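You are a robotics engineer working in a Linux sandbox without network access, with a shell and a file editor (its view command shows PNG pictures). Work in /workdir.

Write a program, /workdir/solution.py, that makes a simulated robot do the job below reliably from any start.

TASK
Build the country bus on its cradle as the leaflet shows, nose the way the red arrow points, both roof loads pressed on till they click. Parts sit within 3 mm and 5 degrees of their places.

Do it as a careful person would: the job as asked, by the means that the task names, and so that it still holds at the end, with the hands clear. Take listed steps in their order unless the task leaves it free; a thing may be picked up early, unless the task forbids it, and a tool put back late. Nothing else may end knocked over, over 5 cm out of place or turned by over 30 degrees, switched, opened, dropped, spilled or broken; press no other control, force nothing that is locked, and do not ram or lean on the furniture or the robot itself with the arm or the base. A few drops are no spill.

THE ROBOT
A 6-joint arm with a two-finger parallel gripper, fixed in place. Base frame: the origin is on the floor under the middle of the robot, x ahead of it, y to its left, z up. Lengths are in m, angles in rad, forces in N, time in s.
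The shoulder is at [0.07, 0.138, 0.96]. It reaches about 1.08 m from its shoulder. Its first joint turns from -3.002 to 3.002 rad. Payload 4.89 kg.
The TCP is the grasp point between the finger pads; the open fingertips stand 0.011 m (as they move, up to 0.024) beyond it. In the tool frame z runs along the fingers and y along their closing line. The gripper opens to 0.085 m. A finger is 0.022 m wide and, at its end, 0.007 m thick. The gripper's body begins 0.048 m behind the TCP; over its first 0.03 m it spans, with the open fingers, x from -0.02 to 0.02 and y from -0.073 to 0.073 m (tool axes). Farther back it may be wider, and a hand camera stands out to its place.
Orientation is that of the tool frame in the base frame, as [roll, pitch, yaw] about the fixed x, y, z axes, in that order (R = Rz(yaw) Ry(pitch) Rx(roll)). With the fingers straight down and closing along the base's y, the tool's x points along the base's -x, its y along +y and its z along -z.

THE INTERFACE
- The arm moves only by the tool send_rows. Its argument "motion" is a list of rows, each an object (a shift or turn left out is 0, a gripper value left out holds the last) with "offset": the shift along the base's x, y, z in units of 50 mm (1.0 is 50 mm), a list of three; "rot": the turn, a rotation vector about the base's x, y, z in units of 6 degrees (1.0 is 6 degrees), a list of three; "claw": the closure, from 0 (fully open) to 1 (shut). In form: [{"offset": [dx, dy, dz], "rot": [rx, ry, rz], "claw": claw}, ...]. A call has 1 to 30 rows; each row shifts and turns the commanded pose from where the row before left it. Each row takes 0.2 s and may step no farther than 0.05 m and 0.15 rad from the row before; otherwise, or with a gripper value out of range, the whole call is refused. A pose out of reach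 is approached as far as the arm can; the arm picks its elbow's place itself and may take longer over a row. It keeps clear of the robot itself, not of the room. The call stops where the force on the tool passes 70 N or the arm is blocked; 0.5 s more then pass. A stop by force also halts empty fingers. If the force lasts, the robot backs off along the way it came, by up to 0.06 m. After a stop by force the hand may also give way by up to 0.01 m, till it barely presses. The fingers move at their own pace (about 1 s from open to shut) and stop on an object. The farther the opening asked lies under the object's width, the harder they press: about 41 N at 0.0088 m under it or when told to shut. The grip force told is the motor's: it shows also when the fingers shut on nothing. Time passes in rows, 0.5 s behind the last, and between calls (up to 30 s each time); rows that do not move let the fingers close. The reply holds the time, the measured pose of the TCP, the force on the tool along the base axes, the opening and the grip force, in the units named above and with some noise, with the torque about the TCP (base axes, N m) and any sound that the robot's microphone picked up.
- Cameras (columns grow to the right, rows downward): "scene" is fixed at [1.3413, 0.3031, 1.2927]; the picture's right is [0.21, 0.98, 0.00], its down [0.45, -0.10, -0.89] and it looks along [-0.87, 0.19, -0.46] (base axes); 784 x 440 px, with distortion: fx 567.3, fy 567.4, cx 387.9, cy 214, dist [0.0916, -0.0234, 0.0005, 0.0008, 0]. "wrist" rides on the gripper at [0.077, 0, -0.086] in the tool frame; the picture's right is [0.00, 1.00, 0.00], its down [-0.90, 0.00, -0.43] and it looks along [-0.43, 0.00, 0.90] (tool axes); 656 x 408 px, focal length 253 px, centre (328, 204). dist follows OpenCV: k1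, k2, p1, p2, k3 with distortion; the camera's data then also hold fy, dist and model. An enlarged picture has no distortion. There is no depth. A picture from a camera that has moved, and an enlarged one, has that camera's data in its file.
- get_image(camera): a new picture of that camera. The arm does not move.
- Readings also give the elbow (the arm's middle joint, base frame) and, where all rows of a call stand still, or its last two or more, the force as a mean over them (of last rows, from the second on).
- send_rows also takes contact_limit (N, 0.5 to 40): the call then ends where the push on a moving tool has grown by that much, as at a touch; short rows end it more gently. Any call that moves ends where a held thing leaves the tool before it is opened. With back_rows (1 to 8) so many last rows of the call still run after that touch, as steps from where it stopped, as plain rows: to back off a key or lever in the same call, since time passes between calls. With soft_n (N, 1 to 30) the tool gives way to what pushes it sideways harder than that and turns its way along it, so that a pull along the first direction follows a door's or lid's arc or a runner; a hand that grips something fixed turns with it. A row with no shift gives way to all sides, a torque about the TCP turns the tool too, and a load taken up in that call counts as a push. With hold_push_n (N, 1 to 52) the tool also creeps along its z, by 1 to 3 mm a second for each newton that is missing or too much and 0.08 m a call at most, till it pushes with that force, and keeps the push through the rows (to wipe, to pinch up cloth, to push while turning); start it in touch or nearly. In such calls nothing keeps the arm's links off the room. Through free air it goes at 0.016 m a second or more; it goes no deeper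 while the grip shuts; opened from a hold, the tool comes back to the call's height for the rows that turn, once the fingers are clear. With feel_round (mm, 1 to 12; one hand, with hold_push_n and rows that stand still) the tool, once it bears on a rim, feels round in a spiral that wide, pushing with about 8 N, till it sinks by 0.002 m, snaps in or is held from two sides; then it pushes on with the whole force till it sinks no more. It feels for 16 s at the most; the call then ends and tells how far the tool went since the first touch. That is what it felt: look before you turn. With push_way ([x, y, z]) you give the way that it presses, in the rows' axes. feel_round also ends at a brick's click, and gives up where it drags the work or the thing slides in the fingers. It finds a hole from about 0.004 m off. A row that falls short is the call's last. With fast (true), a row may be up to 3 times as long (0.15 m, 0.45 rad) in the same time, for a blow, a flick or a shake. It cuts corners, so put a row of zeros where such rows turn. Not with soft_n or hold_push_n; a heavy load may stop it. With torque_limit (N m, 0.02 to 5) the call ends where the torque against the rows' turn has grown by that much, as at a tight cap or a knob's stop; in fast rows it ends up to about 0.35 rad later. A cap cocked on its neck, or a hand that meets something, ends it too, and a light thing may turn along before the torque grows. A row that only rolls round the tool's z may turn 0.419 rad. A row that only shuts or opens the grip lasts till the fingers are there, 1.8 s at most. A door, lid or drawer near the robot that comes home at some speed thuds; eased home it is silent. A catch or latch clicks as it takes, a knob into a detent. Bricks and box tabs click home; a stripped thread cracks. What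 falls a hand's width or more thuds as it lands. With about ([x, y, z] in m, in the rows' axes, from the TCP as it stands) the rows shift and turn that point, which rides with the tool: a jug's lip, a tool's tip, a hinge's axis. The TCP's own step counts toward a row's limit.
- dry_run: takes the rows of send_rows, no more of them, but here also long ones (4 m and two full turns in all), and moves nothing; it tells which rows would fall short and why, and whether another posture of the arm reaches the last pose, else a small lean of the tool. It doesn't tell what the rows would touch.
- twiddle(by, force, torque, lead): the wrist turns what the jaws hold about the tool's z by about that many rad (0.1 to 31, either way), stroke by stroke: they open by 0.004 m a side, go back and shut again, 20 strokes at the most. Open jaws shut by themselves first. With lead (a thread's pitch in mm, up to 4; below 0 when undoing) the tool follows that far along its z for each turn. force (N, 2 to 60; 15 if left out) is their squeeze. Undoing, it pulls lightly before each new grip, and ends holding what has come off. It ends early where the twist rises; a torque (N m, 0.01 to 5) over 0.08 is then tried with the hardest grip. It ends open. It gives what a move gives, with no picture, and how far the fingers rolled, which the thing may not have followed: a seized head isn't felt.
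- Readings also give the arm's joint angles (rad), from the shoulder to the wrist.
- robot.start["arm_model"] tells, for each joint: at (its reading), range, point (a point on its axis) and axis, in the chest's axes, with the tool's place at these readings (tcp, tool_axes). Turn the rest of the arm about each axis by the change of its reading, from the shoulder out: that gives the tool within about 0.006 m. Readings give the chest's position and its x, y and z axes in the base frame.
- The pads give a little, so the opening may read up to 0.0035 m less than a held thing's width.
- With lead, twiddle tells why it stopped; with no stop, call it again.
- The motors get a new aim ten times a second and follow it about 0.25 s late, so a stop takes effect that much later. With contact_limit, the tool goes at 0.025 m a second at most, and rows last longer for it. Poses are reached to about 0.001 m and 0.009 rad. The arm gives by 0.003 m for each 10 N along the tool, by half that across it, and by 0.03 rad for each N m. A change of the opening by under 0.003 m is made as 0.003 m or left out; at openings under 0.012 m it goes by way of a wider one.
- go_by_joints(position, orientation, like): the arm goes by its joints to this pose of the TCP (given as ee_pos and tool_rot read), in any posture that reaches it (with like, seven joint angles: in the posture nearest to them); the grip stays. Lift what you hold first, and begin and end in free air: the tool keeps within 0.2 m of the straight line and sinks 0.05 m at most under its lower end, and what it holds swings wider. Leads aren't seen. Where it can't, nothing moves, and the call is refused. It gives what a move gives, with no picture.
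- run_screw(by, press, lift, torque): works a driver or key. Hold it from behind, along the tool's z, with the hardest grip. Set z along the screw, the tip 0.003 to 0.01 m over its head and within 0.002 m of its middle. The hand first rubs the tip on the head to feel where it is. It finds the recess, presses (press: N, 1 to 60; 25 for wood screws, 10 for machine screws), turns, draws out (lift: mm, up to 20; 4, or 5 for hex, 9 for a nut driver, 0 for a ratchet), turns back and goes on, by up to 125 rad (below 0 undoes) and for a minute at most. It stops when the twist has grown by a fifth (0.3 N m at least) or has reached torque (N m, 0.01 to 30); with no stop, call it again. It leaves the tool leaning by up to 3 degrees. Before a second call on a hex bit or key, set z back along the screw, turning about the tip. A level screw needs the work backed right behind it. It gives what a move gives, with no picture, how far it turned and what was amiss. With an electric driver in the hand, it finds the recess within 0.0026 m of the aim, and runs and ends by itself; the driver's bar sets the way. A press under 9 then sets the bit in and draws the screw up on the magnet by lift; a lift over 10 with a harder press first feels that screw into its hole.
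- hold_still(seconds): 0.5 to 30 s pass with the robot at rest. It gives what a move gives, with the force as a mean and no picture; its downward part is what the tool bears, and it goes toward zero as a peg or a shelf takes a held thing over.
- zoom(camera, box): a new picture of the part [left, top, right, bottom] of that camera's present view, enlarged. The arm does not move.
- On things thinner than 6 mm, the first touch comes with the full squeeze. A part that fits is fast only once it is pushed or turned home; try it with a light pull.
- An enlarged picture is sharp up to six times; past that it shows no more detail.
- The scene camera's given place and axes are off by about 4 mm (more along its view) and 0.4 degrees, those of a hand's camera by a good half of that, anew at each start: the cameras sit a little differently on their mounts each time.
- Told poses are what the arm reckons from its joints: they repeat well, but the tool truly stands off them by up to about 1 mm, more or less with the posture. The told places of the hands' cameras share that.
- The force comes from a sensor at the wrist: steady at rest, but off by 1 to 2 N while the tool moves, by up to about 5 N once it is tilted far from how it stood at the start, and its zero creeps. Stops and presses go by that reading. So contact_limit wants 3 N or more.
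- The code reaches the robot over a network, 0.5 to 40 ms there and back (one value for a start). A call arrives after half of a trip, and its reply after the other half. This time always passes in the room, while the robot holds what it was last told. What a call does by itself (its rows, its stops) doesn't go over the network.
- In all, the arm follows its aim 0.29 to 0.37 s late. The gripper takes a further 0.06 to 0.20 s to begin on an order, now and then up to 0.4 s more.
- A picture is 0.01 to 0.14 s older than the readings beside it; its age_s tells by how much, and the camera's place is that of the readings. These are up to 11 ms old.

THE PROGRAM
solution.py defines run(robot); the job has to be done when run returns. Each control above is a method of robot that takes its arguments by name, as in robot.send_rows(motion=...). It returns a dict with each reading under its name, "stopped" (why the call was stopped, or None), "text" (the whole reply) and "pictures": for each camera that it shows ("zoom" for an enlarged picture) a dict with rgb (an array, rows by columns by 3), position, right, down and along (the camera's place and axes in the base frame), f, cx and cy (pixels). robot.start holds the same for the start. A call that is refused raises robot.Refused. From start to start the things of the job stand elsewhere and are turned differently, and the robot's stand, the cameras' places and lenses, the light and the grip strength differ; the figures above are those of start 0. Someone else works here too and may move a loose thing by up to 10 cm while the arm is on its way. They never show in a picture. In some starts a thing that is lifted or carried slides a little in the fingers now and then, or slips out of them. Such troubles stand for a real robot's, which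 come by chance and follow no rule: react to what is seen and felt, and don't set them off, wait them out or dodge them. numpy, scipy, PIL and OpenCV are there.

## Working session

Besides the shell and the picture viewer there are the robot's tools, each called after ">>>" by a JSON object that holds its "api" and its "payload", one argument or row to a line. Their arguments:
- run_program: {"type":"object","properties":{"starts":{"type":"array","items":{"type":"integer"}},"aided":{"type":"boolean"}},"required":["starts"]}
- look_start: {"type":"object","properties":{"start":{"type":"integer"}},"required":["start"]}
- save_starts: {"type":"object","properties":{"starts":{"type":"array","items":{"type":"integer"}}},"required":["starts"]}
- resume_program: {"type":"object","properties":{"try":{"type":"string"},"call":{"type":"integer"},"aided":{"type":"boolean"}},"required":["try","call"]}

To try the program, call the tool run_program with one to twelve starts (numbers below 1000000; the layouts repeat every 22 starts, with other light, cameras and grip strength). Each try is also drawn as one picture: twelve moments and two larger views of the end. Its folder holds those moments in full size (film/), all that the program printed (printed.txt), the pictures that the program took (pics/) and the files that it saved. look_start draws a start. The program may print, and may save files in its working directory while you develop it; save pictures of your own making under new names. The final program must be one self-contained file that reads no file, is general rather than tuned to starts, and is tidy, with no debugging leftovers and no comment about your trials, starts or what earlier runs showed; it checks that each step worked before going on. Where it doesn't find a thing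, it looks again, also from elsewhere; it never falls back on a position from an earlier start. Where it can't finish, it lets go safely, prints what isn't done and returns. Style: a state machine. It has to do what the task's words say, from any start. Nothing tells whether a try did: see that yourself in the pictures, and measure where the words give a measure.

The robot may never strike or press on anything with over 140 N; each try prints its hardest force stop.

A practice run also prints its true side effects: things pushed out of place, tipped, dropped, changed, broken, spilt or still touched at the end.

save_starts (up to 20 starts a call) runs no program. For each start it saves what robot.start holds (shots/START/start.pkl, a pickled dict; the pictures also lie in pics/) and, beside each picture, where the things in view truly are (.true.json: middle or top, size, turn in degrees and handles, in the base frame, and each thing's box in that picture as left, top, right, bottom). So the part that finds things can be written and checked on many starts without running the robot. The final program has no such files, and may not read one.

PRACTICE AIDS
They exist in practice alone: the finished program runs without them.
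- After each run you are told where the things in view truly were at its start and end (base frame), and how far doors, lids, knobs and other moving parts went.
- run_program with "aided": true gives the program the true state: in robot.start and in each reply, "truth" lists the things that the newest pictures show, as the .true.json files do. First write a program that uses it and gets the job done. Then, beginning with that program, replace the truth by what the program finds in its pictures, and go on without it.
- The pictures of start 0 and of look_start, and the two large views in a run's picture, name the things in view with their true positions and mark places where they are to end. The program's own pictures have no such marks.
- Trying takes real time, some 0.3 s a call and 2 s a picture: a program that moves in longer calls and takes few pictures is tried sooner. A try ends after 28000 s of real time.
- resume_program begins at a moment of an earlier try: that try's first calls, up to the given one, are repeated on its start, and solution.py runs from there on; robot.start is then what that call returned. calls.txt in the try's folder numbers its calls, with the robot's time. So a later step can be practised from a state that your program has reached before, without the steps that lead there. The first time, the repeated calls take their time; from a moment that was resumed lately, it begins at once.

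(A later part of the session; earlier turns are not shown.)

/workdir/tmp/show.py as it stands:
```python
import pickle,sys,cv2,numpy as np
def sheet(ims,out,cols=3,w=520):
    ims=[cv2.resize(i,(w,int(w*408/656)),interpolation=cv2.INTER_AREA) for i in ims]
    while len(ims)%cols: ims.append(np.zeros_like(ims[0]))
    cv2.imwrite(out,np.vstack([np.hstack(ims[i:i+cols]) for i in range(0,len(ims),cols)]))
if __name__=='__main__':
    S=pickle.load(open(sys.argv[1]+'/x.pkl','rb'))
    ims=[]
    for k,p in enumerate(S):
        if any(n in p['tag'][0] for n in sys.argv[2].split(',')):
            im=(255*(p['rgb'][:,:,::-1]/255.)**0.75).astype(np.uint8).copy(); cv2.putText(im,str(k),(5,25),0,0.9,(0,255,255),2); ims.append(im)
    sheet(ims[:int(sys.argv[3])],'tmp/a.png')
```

>>> {"api": "run_program", "payload": {
  "starts": [173,174,175,176,177,178,179,180,181,182,183,184]
}}

```text
start 173: the program ran to its end; ended at 670 s after 470 calls; force stops 0; side effects: none; picture: runs/031_start173/film.png
truly, at the start (base frame, m): bus chassis middle [0.357, 0.514, 0.759], turned -2.0 degrees; wheel set middle [0.215, 0.445, 0.76], turned 65.0 degrees; wheel set middle [0.163, 0.728, 0.76], turned -90.0 degrees; bus bumper middle [0.232, 0.731, 0.747], turned 16.0 degrees; bus bonnet middle [0.122, 0.554, 0.754], turned 173.0 degrees; bus body middle [0.731, 0.812, 0.755], turned -58.0 degrees; bus bench middle [0.712, 0.469, 0.761], turned 124.0 degrees; bus bench middle [0.374, 0.722, 0.761], turned 138.0 degrees; bus bench middle [0.343, 0.379, 0.761], turned -3.0 degrees; windscreen panel middle [0.523, 0.615, 0.78], turned 0.0 degrees; tail board middle [0.536, 0.533, 0.774], turned 152.0 degrees; spare wheel middle [0.481, 0.739, 0.755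], turned 45.0 degrees; bus roof middle [0.033, 0.702, 0.753], turned 102.0 degrees; toy milk churn middle [0.553, 0.416, 0.753], turned 147.0 degrees; toy coffee sack middle [0.753, 0.61, 0.757], turned 121.0 degrees; baluster middle [-0.082, 0.66, 0.765], turned 0.0 degrees
truly, at the end (base frame, m): bus chassis middle [0.33, 0.625, 0.785], turned 0.0 degrees; wheel set middle [0.415, 0.624, 0.776], turned -180.0 degrees; wheel set middle [0.262, 0.625, 0.776], turned 0.0 degrees; bus bumper middle [0.441, 0.625, 0.784], turned 0.0 degrees; bus bonnet middle [0.417, 0.625, 0.811], turned 0.0 degrees; bus body middle [0.298, 0.625, 0.812], turned 180.0 degrees; bus bench middle [0.341, 0.625, 0.827], turned -1.0 degrees; bus bench middle [0.256, 0.626, 0.827], turned 0.0 degrees; bus bench middle [0.299, 0.625, 0.827], turned 0.0 degrees; windscreen panel middle [0.378, 0.625, 0.84], turned 0.0 degrees; tail board middle [0.211, 0.625, 0.84], turned 0.0 degrees; spare wheel middle [0.208, 0.625, 0.833], turned 180.0 degrees; bus roof middle [0.298, 0.625, 0.881], turned 0.0 degrees; toy milk churn middle [0.328, 0.625, 0.898], turned -90.0 degrees; toy coffee sack middle [0.258, 0.625, 0.897], turned 113.0 degrees; leaflet middle [0.321, 0.915, 0.873], turned 4.0 degrees
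The chassis is in place.
The wheel set is in place.
The wheel set is in place.
The bumper is in place.
The bonnet is in place.
The body is in place.
The bench is in place.
The bench is in place.
The bench is in place.
The tail board is in place.
The windscreen is in place.
The spare wheel is in place.
The roof is in place.
The sack is in place.
The churn is in place.
The bus is built.

start 174: the program ran to its end; ended at 687 s after 472 calls; force stops 0; side effects: none; picture: runs/031_start174/film.png
truly, at the start (base frame, m): bus chassis middle [0.31, 0.459, 0.759], turned 1.0 degrees; wheel set middle [0.11, 0.471, 0.76], turned 126.0 degrees; wheel set middle [0.018, 0.463, 0.76], turned -17.0 degrees; bus bumper middle [0.296, 0.688, 0.747], turned 85.0 degrees; bus bonnet middle [0.181, 0.355, 0.754], turned -77.0 degrees; bus body middle [0.687, 0.321, 0.755], turned 83.0 degrees; bus bench middle [0.707, 0.697, 0.761], turned 95.0 degrees; bus bench middle [0.502, 0.667, 0.761], turned 109.0 degrees; bus bench middle [0.668, 0.458, 0.761], turned 23.0 degrees; windscreen panel middle [0.523, 0.565, 0.78], turned 0.0 degrees; tail board middle [0.56, 0.445, 0.774], turned 99.0 degrees; spare wheel middle [0.728, 0.594, 0.755], turned -148.0 degrees; bus roof middle [0.058, 0.739, 0.753], turned -73.0 degrees; toy milk churn middle [0.318, 0.346, 0.753], turned 49.0 degrees; toy coffee sack middle [0.413, 0.69, 0.757], turned -42.0 degrees; leaflet middle [0.388, 0.851, 0.873], turned -2.0 degrees
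truly, at the end (base frame, m): bus chassis middle [0.33, 0.575, 0.785], turned 0.0 degrees; wheel set middle [0.262, 0.575, 0.776], turned 0.0 degrees; wheel set middle [0.415, 0.574, 0.776], turned 180.0 degrees; bus bumper middle [0.441, 0.575, 0.784], turned 0.0 degrees; bus bonnet middle [0.417, 0.575, 0.811], turned 0.0 degrees; bus body middle [0.299, 0.575, 0.812], turned 0.0 degrees; bus bench middle [0.342, 0.575, 0.827], turned 0.0 degrees; bus bench middle [0.257, 0.575, 0.827], turned 0.0 degrees; bus bench middle [0.299, 0.575, 0.827], turned 0.0 degrees; windscreen panel middle [0.379, 0.575, 0.84], turned 0.0 degrees; tail board middle [0.212, 0.576, 0.84], turned 0.0 degrees; spare wheel middle [0.207, 0.576, 0.833], turned 180.0 degrees; bus roof middle [0.299, 0.575, 0.881], turned -1.0 degrees; toy milk churn middle [0.329, 0.575, 0.898], turned -90.0 degrees; toy coffee sack middle [0.259, 0.576, 0.897], turned 23.0 degrees; leaflet middle [0.388, 0.851, 0.873], turned -2.0 degrees
The chassis is in place.
The wheel set is in place.
The wheel set is in place.
The bumper is in place.
The bonnet is in place.
The body is in place.
The bench is in place.
insert: the bench does not go in
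The bench is in place.
The bench is in place.
The tail board is in place.
The windscreen is in place.
The spare wheel is in place.
The roof is in place.
The sack is in place.
The churn is in place.
The bus is built.

start 175: the program ran to its end; ended at 806 s after 552 calls; force stops 0; side effects: none; picture: runs/031_start175/film.png
truly, at the start (base frame, m): bus chassis middle [0.354, 0.559, 0.759], turned 178.0 degrees; wheel set middle [0.436, 0.779, 0.76], turned 154.0 degrees; wheel set middle [0.376, 0.454, 0.76], turned -156.0 degrees; bus bumper middle [0.071, 0.743, 0.747], turned 167.0 degrees; bus bonnet middle [0.176, 0.748, 0.754], turned -171.0 degrees; bus body middle [0.786, 0.654, 0.755], turned 73.0 degrees; bus bench middle [0.582, 0.532, 0.761], turned -88.0 degrees; bus bench middle [0.772, 0.459, 0.761], turned 103.0 degrees; bus bench middle [0.455, 0.472, 0.761], turned 21.0 degrees; windscreen panel middle [0.573, 0.665, 0.78], turned 0.0 degrees; tail board middle [0.672, 0.783, 0.774], turned -148.0 degrees; spare wheel middle [0.564, 0.778, 0.755], turned 84.0 degrees; bus roof middle [0.077, 0.525, 0.753], turned 102.0 degrees; toy milk churn middle [0.324, 0.772, 0.753], turned 44.0 degrees; toy coffee sack middle [0.619, 0.473, 0.757], turned 37.0 degrees; baluster middle [-0.032, 0.71, 0.765], turned 0.0 degrees
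truly, at the end (base frame, m): bus chassis middle [0.38, 0.675, 0.785], turned 0.0 degrees; wheel set middle [0.312, 0.676, 0.776], turned 0.0 degrees; wheel set middle [0.465, 0.674, 0.776], turned 180.0 degrees; bus bumper middle [0.491, 0.675, 0.784], turned 0.0 degrees; bus bonnet middle [0.467, 0.674, 0.811], turned 0.0 degrees; bus body middle [0.349, 0.675, 0.812], turned -180.0 degrees; bus bench middle [0.349, 0.675, 0.827], turned 0.0 degrees; bus bench middle [0.391, 0.675, 0.827], turned 0.0 degrees; bus bench middle [0.307, 0.675, 0.827], turned 0.0 degrees; windscreen panel middle [0.428, 0.675, 0.84], turned 0.0 degrees; tail board middle [0.262, 0.675, 0.84], turned 0.0 degrees; spare wheel middle [0.258, 0.675, 0.833], turned 0.0 degrees; bus roof middle [0.349, 0.675, 0.881], turned 0.0 degrees; toy milk churn middle [0.379, 0.675, 0.898], turned -90.0 degrees; toy coffee sack middle [0.309, 0.675, 0.897], turned 68.0 degrees; leaflet middle [0.366, 0.965, 0.873], turned 5.0 degrees
The chassis is in place.
The wheel set is in place.
pick: the wheel set is not where it was
The wheel set is in place.
The bumper is in place.
The bonnet is in place.
carry: the arm stopped: stopped in row 6: the held thing left the tool; the commanded pose is now the measured one
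The body is in place.
The bench is in place.
The bench is in place.
carry: the arm stopped: stopped in row 12: the held thing left the tool; the commanded pose is now the measured one
The bench is in place.
The tail board is in place.
The windscreen is in place.
The spare wheel is in place.
The roof is in place.
The sack is in place.
The churn is in place.
The bus is built.

start 176: the program ran to its end; ended at 804 s after 535 calls; force stops 0; side effects: none; picture: runs/031_start176/film.png
truly, at the start (base frame, m): bus chassis middle [0.411, 0.339, 0.759], turned -145.0 degrees; wheel set middle [0.188, 0.635, 0.76], turned -131.0 degrees; wheel set middle [0.165, 0.38, 0.76], turned 163.0 degrees; bus bumper middle [0.408, 0.684, 0.747], turned -158.0 degrees; bus bonnet middle [0.029, 0.413, 0.754], turned -157.0 degrees; bus body middle [0.753, 0.699, 0.755], turned -117.0 degrees; bus bench middle [0.641, 0.714, 0.761], turned -147.0 degrees; bus bench middle [0.82, 0.508, 0.761], turned -51.0 degrees; bus bench middle [0.515, 0.473, 0.761], turned -154.0 degrees; windscreen panel middle [0.573, 0.565, 0.78], turned 0.0 degrees; tail board middle [0.475, 0.693, 0.774], turned 142.0 degrees; spare wheel middle [0.62, 0.367, 0.755], turned 57.0 degrees; bus roof middle [0.085, 0.527, 0.753], turned 10.0 degrees; toy milk churn middle [0.587, 0.449, 0.753], turned 57.0 degrees; toy coffee sack middle [0.563, 0.671, 0.757], turned -145.0 degrees
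truly, at the end (base frame, m): bus chassis middle [0.38, 0.575, 0.785], turned 0.0 degrees; wheel set middle [0.312, 0.575, 0.776], turned 0.0 degrees; wheel set middle [0.465, 0.575, 0.776], turned 0.0 degrees; bus bumper middle [0.491, 0.574, 0.784], turned 0.0 degrees; bus bonnet middle [0.467, 0.574, 0.811], turned 0.0 degrees; bus body middle [0.349, 0.575, 0.812], turned 0.0 degrees; bus bench middle [0.35, 0.575, 0.827], turned 0.0 degrees; bus bench middle [0.392, 0.575, 0.827], turned 0.0 degrees; bus bench middle [0.307, 0.575, 0.827], turned 0.0 degrees; windscreen panel middle [0.428, 0.575, 0.84], turned 0.0 degrees; tail board middle [0.262, 0.575, 0.84], turned 0.0 degrees; spare wheel middle [0.257, 0.575, 0.833], turned 0.0 degrees; bus roof middle [0.349, 0.576, 0.881], turned 0.0 degrees; toy milk churn middle [0.379, 0.576, 0.898], turned -89.0 degrees; toy coffee sack middle [0.309, 0.576, 0.897], turned 177.0 degrees; leaflet middle [0.349, 0.859, 0.873], turned 7.0 degrees
The chassis is in place.
The wheel set is in place.
The wheel set is in place.
pick: the bumper is not where it was
pick: the bumper is not where it was
The bumper is in place.
The bonnet is in place.
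The body is in place.
The bench is in place.
The bench is in place.
The bench is in place.
carry: the arm stopped: stopped in row 19: the held thing left the tool; the commanded pose is now the measured one
The tail board is in place.
The windscreen is in place.
The spare wheel is in place.
The roof is in place.
The sack is in place.
The churn is in place.
The bus is built.

start 177: the program ran to its end; ended at 733 s after 502 calls; force stops 0; side effects: none; picture: runs/031_start177/film.png
truly, at the start (base frame, m): bus chassis middle [0.303, 0.478, 0.759], turned -1.0 degrees; wheel set middle [0.149, 0.356, 0.76], turned -104.0 degrees; wheel set middle [0.28, 0.364, 0.76], turned 161.0 degrees; bus bumper middle [0.176, 0.702, 0.747], turned 26.0 degrees; bus bonnet middle [0.009, 0.388, 0.754], turned -132.0 degrees; bus body middle [0.64, 0.714, 0.755], turned -179.0 degrees; bus bench middle [0.496, 0.677, 0.761], turned 59.0 degrees; bus bench middle [0.453, 0.402, 0.761], turned -137.0 degrees; bus bench middle [0.366, 0.392, 0.761], turned 24.0 degrees; windscreen panel middle [0.523, 0.565, 0.78], turned 0.0 degrees; tail board middle [0.661, 0.351, 0.774], turned 128.0 degrees; spare wheel middle [0.595, 0.472, 0.755], turned 176.0 degrees; bus roof middle [0.037, 0.62, 0.753], turned -91.0 degrees; toy milk churn middle [0.377, 0.714, 0.753], turned -157.0 degrees; toy coffee sack middle [0.575, 0.402, 0.757], turned -78.0 degrees
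truly, at the end (base frame, m): bus chassis middle [0.33, 0.575, 0.785], turned 0.0 degrees; wheel set middle [0.414, 0.575, 0.776], turned -1.0 degrees; wheel set middle [0.262, 0.575, 0.776], turned 0.0 degrees; bus bumper middle [0.441, 0.575, 0.784], turned 0.0 degrees; bus bonnet middle [0.416, 0.575, 0.811], turned 0.0 degrees; bus body middle [0.298, 0.575, 0.812], turned 0.0 degrees; bus bench middle [0.298, 0.575, 0.827], turned 0.0 degrees; bus bench middle [0.34, 0.575, 0.827], turned 0.0 degrees; bus bench middle [0.256, 0.575, 0.827], turned 0.0 degrees; windscreen panel middle [0.377, 0.574, 0.84], turned 0.0 degrees; tail board middle [0.21, 0.575, 0.84], turned 0.0 degrees; spare wheel middle [0.205, 0.575, 0.833], turned -1.0 degrees; bus roof middle [0.298, 0.574, 0.881], turned 0.0 degrees; toy milk churn middle [0.328, 0.574, 0.898], turned -90.0 degrees; toy coffee sack middle [0.258, 0.574, 0.897], turned -135.0 degrees; leaflet middle [0.42, 0.87, 0.873], turned 3.0 degrees
The chassis is in place.
The wheel set is in place.
The wheel set is in place.
The bumper is in place.
The bonnet is in place.
The body is in place.
The bench is in place.
The bench is in place.
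carry: the arm stopped: stopped in row 7: the held thing left the tool; the commanded pose is now the measured one
The bench is in place.
The tail board is in place.
The windscreen is in place.
The spare wheel is in place.
The roof is in place.
The sack is in place.
The churn is in place.
The bus is built.

start 178: the program ran to its end; ended at 832 s after 572 calls; force stops 0; side effects: none; picture: runs/031_start178/film.png
truly, at the start (base frame, m): bus chassis middle [0.434, 0.373, 0.759], turned 16.0 degrees; wheel set middle [0.376, 0.658, 0.76], turned -110.0 degrees; wheel set middle [0.292, 0.702, 0.76], turned 37.0 degrees; bus bumper middle [0.274, 0.439, 0.747], turned 16.0 degrees; bus bonnet middle [0.115, 0.653, 0.754], turned 113.0 degrees; bus body middle [0.777, 0.513, 0.755], turned 84.0 degrees; bus bench middle [0.652, 0.734, 0.761], turned -140.0 degrees; bus bench middle [0.56, 0.662, 0.761], turned 180.0 degrees; bus bench middle [0.657, 0.353, 0.761], turned 58.0 degrees; windscreen panel middle [0.573, 0.565, 0.78], turned 0.0 degrees; tail board middle [0.61, 0.481, 0.774], turned 92.0 degrees; spare wheel middle [0.675, 0.495, 0.746], turned -30.0 degrees; bus roof middle [0.066, 0.442, 0.753], turned -92.0 degrees; toy milk churn middle [0.523, 0.465, 0.753], turned 131.0 degrees; toy coffee sack middle [0.78, 0.651, 0.757], turned -94.0 degrees
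truly, at the end (base frame, m): bus chassis middle [0.38, 0.575, 0.785], turned 0.0 degrees; wheel set middle [0.312, 0.574, 0.776], turned 0.0 degrees; wheel set middle [0.465, 0.574, 0.776], turned 0.0 degrees; bus bumper middle [0.491, 0.574, 0.784], turned 0.0 degrees; bus bonnet middle [0.467, 0.574, 0.811], turned 0.0 degrees; bus body middle [0.349, 0.575, 0.812], turned 0.0 degrees; bus bench middle [0.348, 0.575, 0.827], turned 0.0 degrees; bus bench middle [0.306, 0.575, 0.827], turned 0.0 degrees; bus bench middle [0.391, 0.575, 0.827], turned 0.0 degrees; windscreen panel middle [0.428, 0.574, 0.84], turned 0.0 degrees; tail board middle [0.261, 0.575, 0.84], turned -1.0 degrees; spare wheel middle [0.257, 0.575, 0.833], turned 179.0 degrees; bus roof middle [0.349, 0.575, 0.881], turned -1.0 degrees; toy milk churn middle [0.379, 0.575, 0.898], turned 113.0 degrees; toy coffee sack middle [0.309, 0.575, 0.897], turned 138.0 degrees; leaflet middle [0.425, 0.87, 0.873], turned 0.0 degrees
The chassis is in place.
The wheel set is in place.
The wheel set is in place.
The bumper is in place.
The bonnet is in place.
The body is in place.
The bench is in place.
The bench is in place.
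The bench is in place.
The tail board is in place.
The windscreen is in place.
The spare wheel is in place.
The roof is in place.
The sack is in place.
The churn is in place.
The bus is built.

start 179: the program ran to its end; ended at 629 s after 440 calls; force stops 0; side effects: none; picture: runs/031_start179/film.png
truly, at the start (base frame, m): bus chassis middle [0.371, 0.377, 0.759], turned -127.0 degrees; wheel set middle [0.038, 0.595, 0.76], turned 133.0 degrees; wheel set middle [0.183, 0.734, 0.76], turned -6.0 degrees; bus bumper middle [0.075, 0.503, 0.747], turned 51.0 degrees; bus bonnet middle [0.239, 0.401, 0.754], turned 167.0 degrees; bus body middle [0.726, 0.501, 0.755], turned -151.0 degrees; bus bench middle [0.536, 0.73, 0.761], turned -152.0 degrees; bus bench middle [0.511, 0.541, 0.761], turned -139.0 degrees; bus bench middle [0.353, 0.741, 0.761], turned -134.0 degrees; windscreen panel middle [0.523, 0.615, 0.78], turned 0.0 degrees; tail board middle [0.574, 0.469, 0.774], turned -155.0 degrees; spare wheel middle [0.637, 0.701, 0.755], turned -162.0 degrees; bus roof middle [0.057, 0.768, 0.753], turned -74.0 degrees; toy milk churn middle [0.266, 0.742, 0.753], turned -21.0 degrees; toy coffee sack middle [0.691, 0.742, 0.757], turned -111.0 degrees; baluster middle [-0.082, 0.66, 0.765], turned 0.0 degrees
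truly, at the end (base frame, m): bus chassis middle [0.33, 0.625, 0.785], turned 0.0 degrees; wheel set middle [0.414, 0.625, 0.776], turned 0.0 degrees; wheel set middle [0.261, 0.625, 0.776], turned -1.0 degrees; bus bumper middle [0.441, 0.624, 0.784], turned 0.0 degrees; bus bonnet middle [0.417, 0.625, 0.811], turned 0.0 degrees; bus body middle [0.299, 0.625, 0.812], turned 0.0 degrees; bus bench middle [0.341, 0.625, 0.827], turned -1.0 degrees; bus bench middle [0.299, 0.625, 0.827], turned 0.0 degrees; bus bench middle [0.257, 0.625, 0.827], turned 0.0 degrees; windscreen panel middle [0.378, 0.624, 0.84], turned 0.0 degrees; tail board middle [0.212, 0.625, 0.84], turned 0.0 degrees; spare wheel middle [0.208, 0.626, 0.833], turned 180.0 degrees; bus roof middle [0.299, 0.625, 0.881], turned -1.0 degrees; toy milk churn middle [0.329, 0.625, 0.898], turned -91.0 degrees; toy coffee sack middle [0.259, 0.626, 0.897], turned 136.0 degrees; leaflet middle [0.412, 0.915, 0.873], turned -4.0 degrees
The chassis is in place.
The wheel set is in place.
The wheel set is in place.
The bumper is in place.
The bonnet is in place.
The body is in place.
The bench is in place.
The bench is in place.
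The bench is in place.
The tail board is in place.
The windscreen is in place.
The spare wheel is in place.
The roof is in place.
The sack is in place.
The churn is in place.
The bus is built.

start 180: the program ran to its end; ended at 692 s after 479 calls; force stops 0; side effects: none; picture: runs/031_start180/film.png
truly, at the start (base frame, m): bus chassis middle [0.413, 0.47, 0.759], turned 60.0 degrees; wheel set middle [0.264, 0.478, 0.76], turned 116.0 degrees; wheel set middle [0.6, 0.56, 0.76], turned 165.0 degrees; bus bumper middle [0.188, 0.681, 0.747], turned 56.0 degrees; bus bonnet middle [0.049, 0.59, 0.754], turned -8.0 degrees; bus body middle [0.811, 0.556, 0.755], turned -103.0 degrees; bus bench middle [0.692, 0.506, 0.761], turned 26.0 degrees; bus bench middle [0.556, 0.791, 0.761], turned -112.0 degrees; bus bench middle [0.786, 0.718, 0.761], turned 10.0 degrees; windscreen panel middle [0.623, 0.665, 0.78], turned 0.0 degrees; tail board middle [0.672, 0.412, 0.774], turned 128.0 degrees; spare wheel middle [0.621, 0.729, 0.755], turned -126.0 degrees; bus roof middle [0.146, 0.884, 0.753], turned -95.0 degrees; toy milk churn middle [0.518, 0.46, 0.753], turned -80.0 degrees; toy coffee sack middle [0.754, 0.786, 0.757], turned 168.0 degrees
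truly, at the end (base frame, m): bus chassis middle [0.43, 0.675, 0.785], turned 0.0 degrees; wheel set middle [0.362, 0.675, 0.776], turned 0.0 degrees; wheel set middle [0.515, 0.674, 0.776], turned -1.0 degrees; bus bumper middle [0.541, 0.675, 0.784], turned 0.0 degrees; bus bonnet middle [0.517, 0.675, 0.811], turned 0.0 degrees; bus body middle [0.399, 0.676, 0.812], turned 180.0 degrees; bus bench middle [0.399, 0.675, 0.827], turned 1.0 degrees; bus bench middle [0.357, 0.675, 0.827], turned 1.0 degrees; bus bench middle [0.441, 0.676, 0.827], turned 0.0 degrees; windscreen panel middle [0.478, 0.675, 0.84], turned 0.0 degrees; tail board middle [0.312, 0.675, 0.84], turned 0.0 degrees; spare wheel middle [0.308, 0.675, 0.833], turned 180.0 degrees; bus roof middle [0.4, 0.675, 0.881], turned 0.0 degrees; toy milk churn middle [0.43, 0.675, 0.898], turned -90.0 degrees; toy coffee sack middle [0.36, 0.675, 0.897], turned -158.0 degrees; leaflet middle [0.451, 0.974, 0.873], turned -2.0 degrees
The chassis is in place.
The wheel set is in place.
The wheel set is in place.
The bumper is in place.
The bonnet is in place.
The body is in place.
The bench is in place.
The bench is in place.
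The bench is in place.
carry: the arm stopped: stopped in row 10: the held thing left the tool; the commanded pose is now the measured one
The tail board is in place.
The windscreen is in place.
The spare wheel is in place.
The roof is in place.
The sack is in place.
The churn is in place.
The bus is built.

start 181: the program ran to its end; ended at 674 s after 454 calls; force stops 0; side effects: none; picture: runs/031_start181/film.png
truly, at the start (base frame, m): bus chassis middle [0.393, 0.476, 0.759], turned 3.0 degrees; wheel set middle [0.24, 0.376, 0.76], turned -177.0 degrees; wheel set middle [0.375, 0.35, 0.76], turned 141.0 degrees; bus bumper middle [0.002, 0.502, 0.747], turned 118.0 degrees; bus bonnet middle [0.158, 0.452, 0.754], turned 84.0 degrees; bus body middle [0.675, 0.41, 0.755], turned 119.0 degrees; bus bench middle [0.591, 0.694, 0.761], turned 179.0 degrees; bus bench middle [0.473, 0.393, 0.761], turned 7.0 degrees; bus bench middle [0.675, 0.703, 0.761], turned -24.0 degrees; windscreen panel middle [0.573, 0.565, 0.78], turned 0.0 degrees; tail board middle [0.394, 0.697, 0.774], turned -32.0 degrees; spare wheel middle [0.491, 0.723, 0.756], turned 177.0 degrees; bus roof middle [0.123, 0.604, 0.753], turned -103.0 degrees; toy milk churn middle [0.502, 0.328, 0.753], turned 53.0 degrees; toy coffee sack middle [0.76, 0.613, 0.757], turned -135.0 degrees; baluster middle [-0.032, 0.61, 0.765], turned 0.0 degrees
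truly, at the end (base frame, m): bus chassis middle [0.379, 0.575, 0.785], turned 0.0 degrees; wheel set middle [0.311, 0.575, 0.776], turned 180.0 degrees; wheel set middle [0.464, 0.574, 0.776], turned 0.0 degrees; bus bumper middle [0.491, 0.574, 0.784], turned 0.0 degrees; bus bonnet middle [0.467, 0.575, 0.811], turned 0.0 degrees; bus body middle [0.349, 0.575, 0.812], turned 0.0 degrees; bus bench middle [0.348, 0.575, 0.827], turned 0.0 degrees; bus bench middle [0.306, 0.575, 0.827], turned 0.0 degrees; bus bench middle [0.39, 0.576, 0.827], turned 0.0 degrees; windscreen panel middle [0.428, 0.575, 0.84], turned 0.0 degrees; tail board middle [0.261, 0.575, 0.84], turned 0.0 degrees; spare wheel middle [0.257, 0.575, 0.833], turned 0.0 degrees; bus roof middle [0.349, 0.576, 0.881], turned 0.0 degrees; toy milk churn middle [0.379, 0.576, 0.898], turned -113.0 degrees; toy coffee sack middle [0.309, 0.576, 0.897], turned 128.0 degrees; leaflet middle [0.429, 0.869, 0.873], turned 5.0 degrees
The chassis is in place.
The wheel set is in place.
The wheel set is in place.
The bumper is in place.
The bonnet is in place.
The body is in place.
The bench is in place.
The bench is in place.
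The bench is in place.
The tail board is in place.
The windscreen is in place.
The spare wheel is in place.
The roof is in place.
The sack is in place.
pick: the churn is not where it was
The churn is in place.
The bus is built.

start 182: the program ran to its end; ended at 696 s after 464 calls; force stops 0; side effects: none; picture: runs/031_start182/film.png
truly, at the start (base frame, m): bus chassis middle [0.189, 0.394, 0.759], turned 96.0 degrees; wheel set middle [0.273, 0.391, 0.76], turned 79.0 degrees; wheel set middle [0.056, 0.5, 0.76], turned 88.0 degrees; bus bumper middle [0.048, 0.428, 0.747], turned 76.0 degrees; bus bonnet middle [0.249, 0.756, 0.754], turned -17.0 degrees; bus body middle [0.695, 0.489, 0.755], turned 68.0 degrees; bus bench middle [0.451, 0.398, 0.761], turned 166.0 degrees; bus bench middle [0.575, 0.503, 0.761], turned -91.0 degrees; bus bench middle [0.702, 0.636, 0.761], turned 112.0 degrees; windscreen panel middle [0.473, 0.615, 0.78], turned 0.0 degrees; tail board middle [0.45, 0.73, 0.774], turned 77.0 degrees; spare wheel middle [0.364, 0.784, 0.755], turned -116.0 degrees; bus roof middle [0.03, 0.672, 0.753], turned -35.0 degrees; toy milk churn middle [0.278, 0.512, 0.753], turned -59.0 degrees; toy coffee sack middle [0.392, 0.552, 0.757], turned 60.0 degrees
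truly, at the end (base frame, m): bus chassis middle [0.279, 0.625, 0.785], turned 0.0 degrees; wheel set middle [0.365, 0.626, 0.776], turned 0.0 degrees; wheel set middle [0.211, 0.625, 0.776], turned -180.0 degrees; bus bonnet middle [0.367, 0.624, 0.811], turned 0.0 degrees; bus body middle [0.248, 0.625, 0.812], turned 0.0 degrees; bus bench middle [0.207, 0.625, 0.827], turned 0.0 degrees; bus bench middle [0.249, 0.625, 0.827], turned 0.0 degrees; bus bench middle [0.291, 0.625, 0.827], turned -1.0 degrees; windscreen panel middle [0.328, 0.625, 0.84], turned 0.0 degrees; tail board middle [0.161, 0.626, 0.84], turned 0.0 degrees; spare wheel middle [0.158, 0.626, 0.833], turned 0.0 degrees; bus roof middle [0.248, 0.625, 0.881], turned 0.0 degrees; toy milk churn middle [0.278, 0.625, 0.898], turned -90.0 degrees; toy coffee sack middle [0.208, 0.625, 0.897], turned -124.0 degrees; leaflet middle [0.326, 0.932, 0.873], turned 0.0 degrees; baluster middle [-0.132, 0.66, 0.765], turned 0.0 degrees
The chassis is in place.
The wheel set is in place.
The wheel set is in place.
The bumper is in place.
The bonnet is in place.
The body is in place.
The bench is in place.
The bench is in place.
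The bench is in place.
The tail board is in place.
The windscreen is in place.
The spare wheel is in place.
The roof is in place.
pick: the sack is not where it was
The sack is in place.
The churn is in place.
The bus is built.

start 183: the program ran to its end; ended at 775 s after 556 calls; force stops 0; side effects: none; picture: runs/031_start183/film.png
truly, at the start (base frame, m): bus chassis middle [0.332, 0.422, 0.759], turned 1.0 degrees; wheel set middle [0.018, 0.415, 0.76], turned -31.0 degrees; wheel set middle [0.189, 0.532, 0.76], turned 37.0 degrees; bus bumper middle [0.032, 0.755, 0.747], turned 14.0 degrees; bus bonnet middle [0.292, 0.297, 0.754], turned 168.0 degrees; bus body middle [0.802, 0.467, 0.755], turned 93.0 degrees; bus bench middle [0.452, 0.686, 0.761], turned -130.0 degrees; bus bench middle [0.671, 0.836, 0.761], turned 93.0 degrees; bus bench middle [0.53, 0.381, 0.761], turned 37.0 degrees; windscreen panel middle [0.573, 0.565, 0.78], turned 0.0 degrees; tail board middle [0.678, 0.457, 0.774], turned 121.0 degrees; spare wheel middle [0.612, 0.486, 0.755], turned 157.0 degrees; bus roof middle [0.156, 0.653, 0.753], turned 14.0 degrees; toy milk churn middle [0.556, 0.627, 0.753], turned 91.0 degrees; toy coffee sack middle [0.593, 0.364, 0.757], turned -136.0 degrees
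truly, at the end (base frame, m): bus chassis middle [0.38, 0.575, 0.785], turned 0.0 degrees; wheel set middle [0.466, 0.575, 0.776], turned -180.0 degrees; wheel set middle [0.313, 0.575, 0.776], turned 0.0 degrees; bus bumper middle [0.492, 0.576, 0.784], turned 0.0 degrees; bus bonnet middle [0.468, 0.575, 0.811], turned 0.0 degrees; bus body middle [0.349, 0.575, 0.812], turned 0.0 degrees; bus bench middle [0.307, 0.574, 0.827], turned 0.0 degrees; bus bench middle [0.391, 0.574, 0.827], turned 0.0 degrees; bus bench middle [0.349, 0.575, 0.827], turned 0.0 degrees; windscreen panel middle [0.428, 0.575, 0.84], turned 0.0 degrees; tail board middle [0.261, 0.575, 0.84], turned 0.0 degrees; spare wheel middle [0.257, 0.575, 0.833], turned 0.0 degrees; bus roof middle [0.349, 0.575, 0.881], turned -1.0 degrees; toy milk churn middle [0.379, 0.574, 0.898], turned -102.0 degrees; toy coffee sack middle [0.309, 0.575, 0.897], turned 112.0 degrees; leaflet middle [0.363, 0.869, 0.873], turned 5.0 degrees
The chassis is in place.
The wheel set is in place.
The wheel set is in place.
The bumper is in place.
The bonnet is in place.
The body is in place.
carry: the arm stopped: stopped in row 5: the held thing left the tool; the commanded pose is now the measured one
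The bench is in place.
carry: the arm stopped: stopped in row 8: the held thing left the tool; the commanded pose is now the measured one
The bench is in place.
The bench is in place.
The tail board is in place.
The windscreen is in place.
The spare wheel is in place.
The roof is in place.
The sack is in place.
The churn is in place.
The bus is built.

start 184: the program ran to its end; ended at 704 s after 495 calls; force stops 0; side effects: none; picture: runs/031_start184/film.png
truly, at the start (base frame, m): bus chassis middle [0.338, 0.63, 0.759], turned 5.0 degrees; wheel set middle [0.319, 0.489, 0.76], turned -32.0 degrees; wheel set middle [-0.034, 0.687, 0.76], turned -70.0 degrees; bus bumper middle [0.071, 0.607, 0.747], turned -100.0 degrees; bus bonnet middle [0.121, 0.511, 0.754], turned 87.0 degrees; bus body middle [0.721, 0.595, 0.755], turned 78.0 degrees; bus bench middle [0.55, 0.829, 0.761], turned -180.0 degrees; bus bench middle [0.512, 0.595, 0.761], turned -177.0 degrees; bus bench middle [0.586, 0.613, 0.761], turned 66.0 degrees; windscreen panel middle [0.473, 0.715, 0.78], turned 0.0 degrees; tail board middle [0.619, 0.49, 0.774], turned -21.0 degrees; spare wheel middle [0.369, 0.85, 0.755], turned -11.0 degrees; bus roof middle [0.019, 0.831, 0.753], turned 173.0 degrees; toy milk churn middle [0.244, 0.855, 0.753], turned -24.0 degrees; toy coffee sack middle [0.614, 0.844, 0.757], turned 148.0 degrees
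truly, at the end (base frame, m): bus chassis middle [0.279, 0.725, 0.785], turned 0.0 degrees; wheel set middle [0.365, 0.725, 0.776], turned -179.0 degrees; wheel set middle [0.212, 0.725, 0.776], turned -180.0 degrees; bus bumper middle [0.391, 0.726, 0.784], turned 0.0 degrees; bus bonnet middle [0.366, 0.726, 0.811], turned 0.0 degrees; bus body middle [0.249, 0.725, 0.812], turned 0.0 degrees; bus bench middle [0.249, 0.725, 0.827], turned 0.0 degrees; bus bench middle [0.207, 0.726, 0.827], turned 0.0 degrees; bus bench middle [0.29, 0.725, 0.827], turned 0.0 degrees; windscreen panel middle [0.328, 0.725, 0.84], turned 0.0 degrees; tail board middle [0.162, 0.725, 0.84], turned 0.0 degrees; spare wheel middle [0.158, 0.725, 0.833], turned 180.0 degrees; bus roof middle [0.249, 0.724, 0.881], turned 0.0 degrees; toy milk churn middle [0.279, 0.724, 0.898], turned -90.0 degrees; toy coffee sack middle [0.209, 0.724, 0.897], turned -177.0 degrees; leaflet middle [0.227, 0.997, 0.873], turned -3.0 degrees
The chassis is in place.
The wheel set is in place.
The wheel set is in place.
The bumper is in place.
The bonnet is in place.
The body is in place.
The bench is in place.
The bench is in place.
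The bench is in place.
The tail board is in place.
The windscreen is in place.
The spare wheel is in place.
The roof is in place.
pick: the sack is not where it was
The sack is in place.
The churn is in place.
The bus is built.
```

```bash
cd /workdir; grep -n -A12 "plan spare" runs/029_start157/log.txt | cut -c1-170 | tail -16; grep "review " runs/029_start157/log.txt | cut -c1-140; echo; for d in runs/029_* runs/030_* runs/026_*; do echo "$(basename $d) | $(grep -B1 'insert spare' $d/log.txt | tail -2 | head -1 | grep -c touch) | $(grep 'insert spare' $d/log.txt | tail -1 | sed -E 's/.*cpu [0-9.]+ \[ *([-0-9.]+).*/\1/') | $(grep 'verify spare' $d/log.txt | tail -1 | sed -E 's/.*cpu [0-9.]+ //') | $(grep 'review spare' $d/log.txt | tail -1 | sed -E 's/.*spare wheel//') | $(grep 'review tail' $d/log.txt | tail -1 | sed -E 's/.*tail board \[ *([-0-9.]+).*/\1/')"; done
```

```text
102:[ 488.2 #345] plan spare wheel -> pick cpu 1.2 w32 c0.8+0.4+0.9 lean 20>20 open 46 seat=True
103-[ 502.0 #351] pick spare wheel -> carry cpu 0.2 opening 30.7 of 31.8
104-[ 509.8 #355]   held q 0.93 [ 0.25  0.72 -0.14  0.02  0.11  0.04] slip [ 0.2  -0.05 -0.24] cpu 0.7
105-[ 513.4 #358]   held q 0.72 [ 0.3   1.2  -0.36  0.03  0.08  0.09] slip [ 0.08  0.03 -0.13] cpu 0.5
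106-[ 516.6 #359] insert spare wheel -> release cpu 0.0 [ 0.88  0.94 -0.44 -0.11 -0.21 -0.05]
107-[ 520.2 #363] verify spare wheel -> accept cpu 0.4 [-2.17 -0.41 -0.66 -0.    0.02 -0.03] q 0.76
108-The spare wheel is in place.
109-[ 524.1 #366]   inspect roof True q 0.70 [ 57.62 768.69 752.6 ] up [-0.  0.  1.] cpu 0.8
110-[ 524.1 #366] plan roof -> pick cpu 0.6 w58 c0.5+0.4+0.0 lean 0>0 open 72 seat=True
111-[ 536.1 #372] pick roof -> carry cpu 0.2 opening 58.0 of 58.0
112-[ 541.3 #375]   held q 0.74 [ 0.13 -0.33  0.46 -0.07  0.54  0.09] slip [-0.01  0.    0.05] cpu 0.7
113-[ 544.0 #378]   held q 0.76 [ 0.02 -0.36  0.68 -0.1   0.63  0.12] slip [-0.01  0.06  0.05] cpu 0.7
114-[ 546.8 #379] insert roof -> release cpu 0.0 [-0.08 -0.03 -0.51  0.03 -0.39  0.13]
[ 642.1 #431] snug churn -> review cpu 0.2 (False, array([-5.89, -0.15, -0.67]))
[ 654.8 #443]   review wheel set [-0.21  0.36 -0.29 -0.28 -0.    0.02] q 0.47
[ 654.8 #443]   review wheel set [-1.31  0.52 -0.15 -0.15  0.    0.3 ] q 0.50
[ 654.8 #443]   review bumper [ 0.47  0.69 -0.88 -1.49  0.11 -0.76] q 0.49
[ 654.8 #443]   review bonnet [-0.29  0.9  -0.12  0.15 -0.08  0.07] q 0.74
[ 654.8 #443]   review body [-1.13  0.41  0.63  0.49  0.17  0.16] q 0.45
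[ 654.8 #443]   review bench [-1.92 -0.31  0.15 -0.21  0.04  1.66] q 0.39
[ 654.8 #443]   review bench [-0.99  0.06 -0.41 -1.15 -0.11  1.03] q 0.30
[ 654.8 #443]   review bench [-1.37 -0.66 -0.91 -2.03 -0.23  0.53] q 0.32
[ 654.8 #443]   review tail board [-0.9  -0.21  0.67  0.3   0.3  -0.14] q 0.39
[ 654.8 #443]   review windscreen [-0.82 -0.08 -0.33  0.35  0.08 -0.22] q 0.56
[ 654.8 #443]   review spare wheel [ 1.18 -0.17 -0.85 -0.    0.17  0.4 ] q 0.30
[ 654.8 #443]   review roof [-0.7  -0.79 -0.07 -0.15  0.14 -0.16] q 0.78
[ 654.8 #443]   review sack [-0.62 -0.66  0.85 -0.04  0.24  0.  ] q 0.66
[ 654.8 #443]   review churn [-0.53 -0.87  0.09 -0.1   0.07  0.  ] q 0.63
[ 654.8 #443] review churn -> finish cpu 2.4 

029_start146 | 0 | 0.64 | [ 0.84 -0.37  0.79  0.   -0.29  0.05] q 0.98 |  [ 0.03 -0.45 -0.76  0.   -0.6   0.19] q 0.62 | 0.08
029_start157 | 0 | 0.88 | [-2.17 -0.41 -0.66 -0.    0.02 -0.03] q 0.76 |  [ 1.18 -0.17 -0.85 -0.    0.17  0.4 ] q 0.30 | -0.9
029_start158 | 0 | 0.88 | [ 0.31  0.19 -0.05  0.   -0.15 -0.15] q 0.84 |  [-0.49  0.57 -0.9   0.   -0.24  0.11] q 0.66 | -0.41
029_start159 | 0 | 0.67 | [-0.02  0.03 -0.99  0.    0.07  0.02] q 0.61 |  [-1.04  0.62 -0.92  0.   -0.18  0.82] q 0.43 | -0.24
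029_start160 | 0 | 0.04 | [ 0.39  0.35 -0.51 -0.    0.11  0.07] q 0.99 |  [-0.36  0.45 -1.22 -0.   -0.2  -0.23] q 0.83 | -0.11
029_start168 | 0 | 0.6 | [ 0.51 -0.6   0.03  0.   -0.14  0.12] q 0.95 |  [-0.69 -0.08 -1.01  0.   -0.22  0.15] q 0.79 | -0.59
030_start161 | 0 | 0.45 | [-0.14 -0.34 -0.84  0.    0.03 -0.2 ] q 0.60 |  [-1.   -0.02 -0.96  0.   -0.02  0.19] q 0.46 | 0.06
030_start162 | 0 | -0.47 | [-0.37 -0.08 -0.2  -0.    0.11 -0.04] q 0.93 |  [-0.55 -0.06 -1.04  0.    0.1  -0.03] q 0.53 | 0.19
030_start163 | 0 | 0.89 | [ 0.39 -0.22 -0.59  0.   -0.01  0.08] q 0.90 |  [-0.61 -0.41 -0.87  0.   -0.52 -0.23] q 0.66 | -0.65
030_start164 | 0 | 0.41 | [ 0.21  0.04 -0.06  0.   -0.19  0.15] q 0.85 |  [-0.26  0.3  -0.91  0.   -0.3   0.08] q 0.70 | -0.34
030_start165 | 0 | 0.71 | [ 0.76 -0.24 -1.   -0.    0.01 -0.03] q 0.93 |  [ 0.66  0.   -0.77  0.   -0.2   0.23] q 0.80 | 0.74
030_start166 | 0 | -0.12 | [-0.84 -0.75 -0.39 -0.   -0.24  0.06] q 0.74 |  [-0.46  0.09 -0.94  0.   -0.8   0.24] q 0.59 | 0.07
030_start167 | 0 | 1.19 | [ 1.03  0.19  0.32  0.   -0.24 -0.12] q 0.97 |  [ 0.12  1.64 -0.66  0.   -0.24 -0.52] q 0.58 | 0.6
030_start168 | 0 | 1.21 | [ 0.33  0.01  0.66  0.   -0.37 -0.08] q 0.95 |  [-0.25  0.47 -0.91 -0.   -0.08 -0.07] q 0.77 | 0.4
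030_start169 | 0 | 0.61 | [ 0.7   0.02  0.09 -0.    0.01 -0.25] q 0.93 |  [ 0.1   0.21 -0.68 -0.    0.05 -0.08] q 0.77 | -0.04
030_start170 | 0 | 1.35 | [ 0.73  0.09 -0.36  0.    0.01 -0.  ] q 0.86 |  [-0.07  0.52 -0.9  -0.    0.24  0.38] q 0.65 | 0.09
030_start171 | 0 | 0.03 | [-0.07 -0.38 -0.61 -0.   -0.08  0.13] q 0.86 |  [-0.38  0.28 -1.13  0.   -0.18  0.21] q 0.71 | 0.01
030_start172 | 0 | 0.64 | [-0.07 -0.12 -0.25  0.   -0.17 -0.21] q 0.77 |  [ 0.2   0.25 -0.75 -0.   -0.11  0.3 ] q 0.78 | 0.52
026_start134 | 0 | 0.68 | [ 0.32  0.13 -0.55  0.   -0.3  -0.18] q 0.81 |  [-0.23  0.56 -0.73  0.   -0.42  0.11] q 0.52 | -0.02
026_start135 | 0 | 0.22 | [ 0.32 -0.2  -0.6  -0.    0.23 -0.11] q 0.84 |  [-0.61  0.28 -0.61  0.    0.01 -0.04] q 0.60 | -0.32
026_start136 | 0 | 0.34 | [ 0.1   0.28 -0.63 -0.    0.22  0.31] q 1.00 |  [-0.46  1.14 -0.93  0.   -0.54 -0.02] q 0.74 | -0.45
026_start137 | 0 | 0.48 | [ 0.09  0.2  -0.71 -0.   -0.14  0.13] q 0.72 |  [ 0.04  0.28 -0.85  0.   -0.25 -0.12] q 0.72 | 0.23
026_start138 | 0 | 1.13 | [ 0.99  0.57 -0.77  0.    0.05 -0.09] q 0.77 |  [ 0.37  1.16 -0.91 -0.   -0.09  0.12] q 0.86 | 0.68
026_start139 | 0 | 0.69 | [-0.74  0.01 -0.77  0.   -0.07  0.34] q 0.71 |  [-1.44  0.09 -0.89  0.   -0.53  0.81] q 0.55 | -0.24
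026_start140 | 0 | 0.05 | [ 0.07 -0.62 -0.29  0.   -0.06 -0.08] q 0.70 |  [-0.4   0.16 -0.97  0.   -0.5   0.01] q 0.58 | 0.16
026_start141 | 0 | 1.27 | [ 0.77  0.07 -0.14 -0.   -0.1  -0.1 ] q 0.80 |  [ 0.34  0.33 -0.74  0.   -0.41 -0.02] q 0.74 | 0.56
026_start142 | 0 | 0.32 | [-0.22  0.12 -0.41  0.   -0.08  0.06] q 0.80 |  [-0.02  0.53 -0.98 -0.   -0.11  0.28] q 0.77 | 0.23
026_start143 | 0 | 0.3 | [ 0.27 -0.34 -0.01  0.   -0.13 -0.03] q 0.98 |  [-1.75  0.12 -1.17  0.   -0.17  0.47] q 0.53 | -1.06
026_start144 | 0 | 1.21 | [ 0.58  0.03 -0.52  0.   -0.12 -0.  ] q 0.85 |  [ 0.28  0.61 -1.    0.    0.19 -0.16] q 0.81 | 0.41
```

```bash
cd /workdir && cat tmp/sh.py; ls runs/029_start157/ov | grep -i spare; sed -n 350,364p runs/029_start157/calls.txt | cut -c1-330; python3 tmp/sh.py runs/029_start157 355,358,363,443 2 640
```

```text
import sys,cv2,glob
sys.path.insert(0,'/workdir/tmp')
from show import sheet
d=sys.argv[1]; ims=[]
for n in sys.argv[2].split(','):
    f=sorted(glob.glob(f'{d}/ov/{int(n):04d}_*'))[0]; im=cv2.imread(f); cv2.putText(im,n,(5,25),0,0.9,(0,255,255),2); ims.append(im)
sheet(ims,'/workdir/tmp/a.png',int(sys.argv[3]) if len(sys.argv)>3 else 3,int(sys.argv[4]) if len(sys.argv)>4 else 520)
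0345_insp_spare_wheel.jpg
0355_held_spare_wheel.jpg
0358_held_spare_wheel.jpg
0363_ver_spare_wheel.jpg
350 500.3 s send_rows
351 502.0 s send_rows
352 508.9 s send_rows
353 509.8 s send_rows
354 509.8 s get_image
355 509.8 s zoom
356 513.4 s send_rows
357 513.4 s get_image
358 513.4 s zoom
359 516.6 s send_rows
360 518.1 s send_rows
361 520.2 s send_rows
362 520.2 s get_image
363 520.2 s zoom
364 524.1 s send_rows
```

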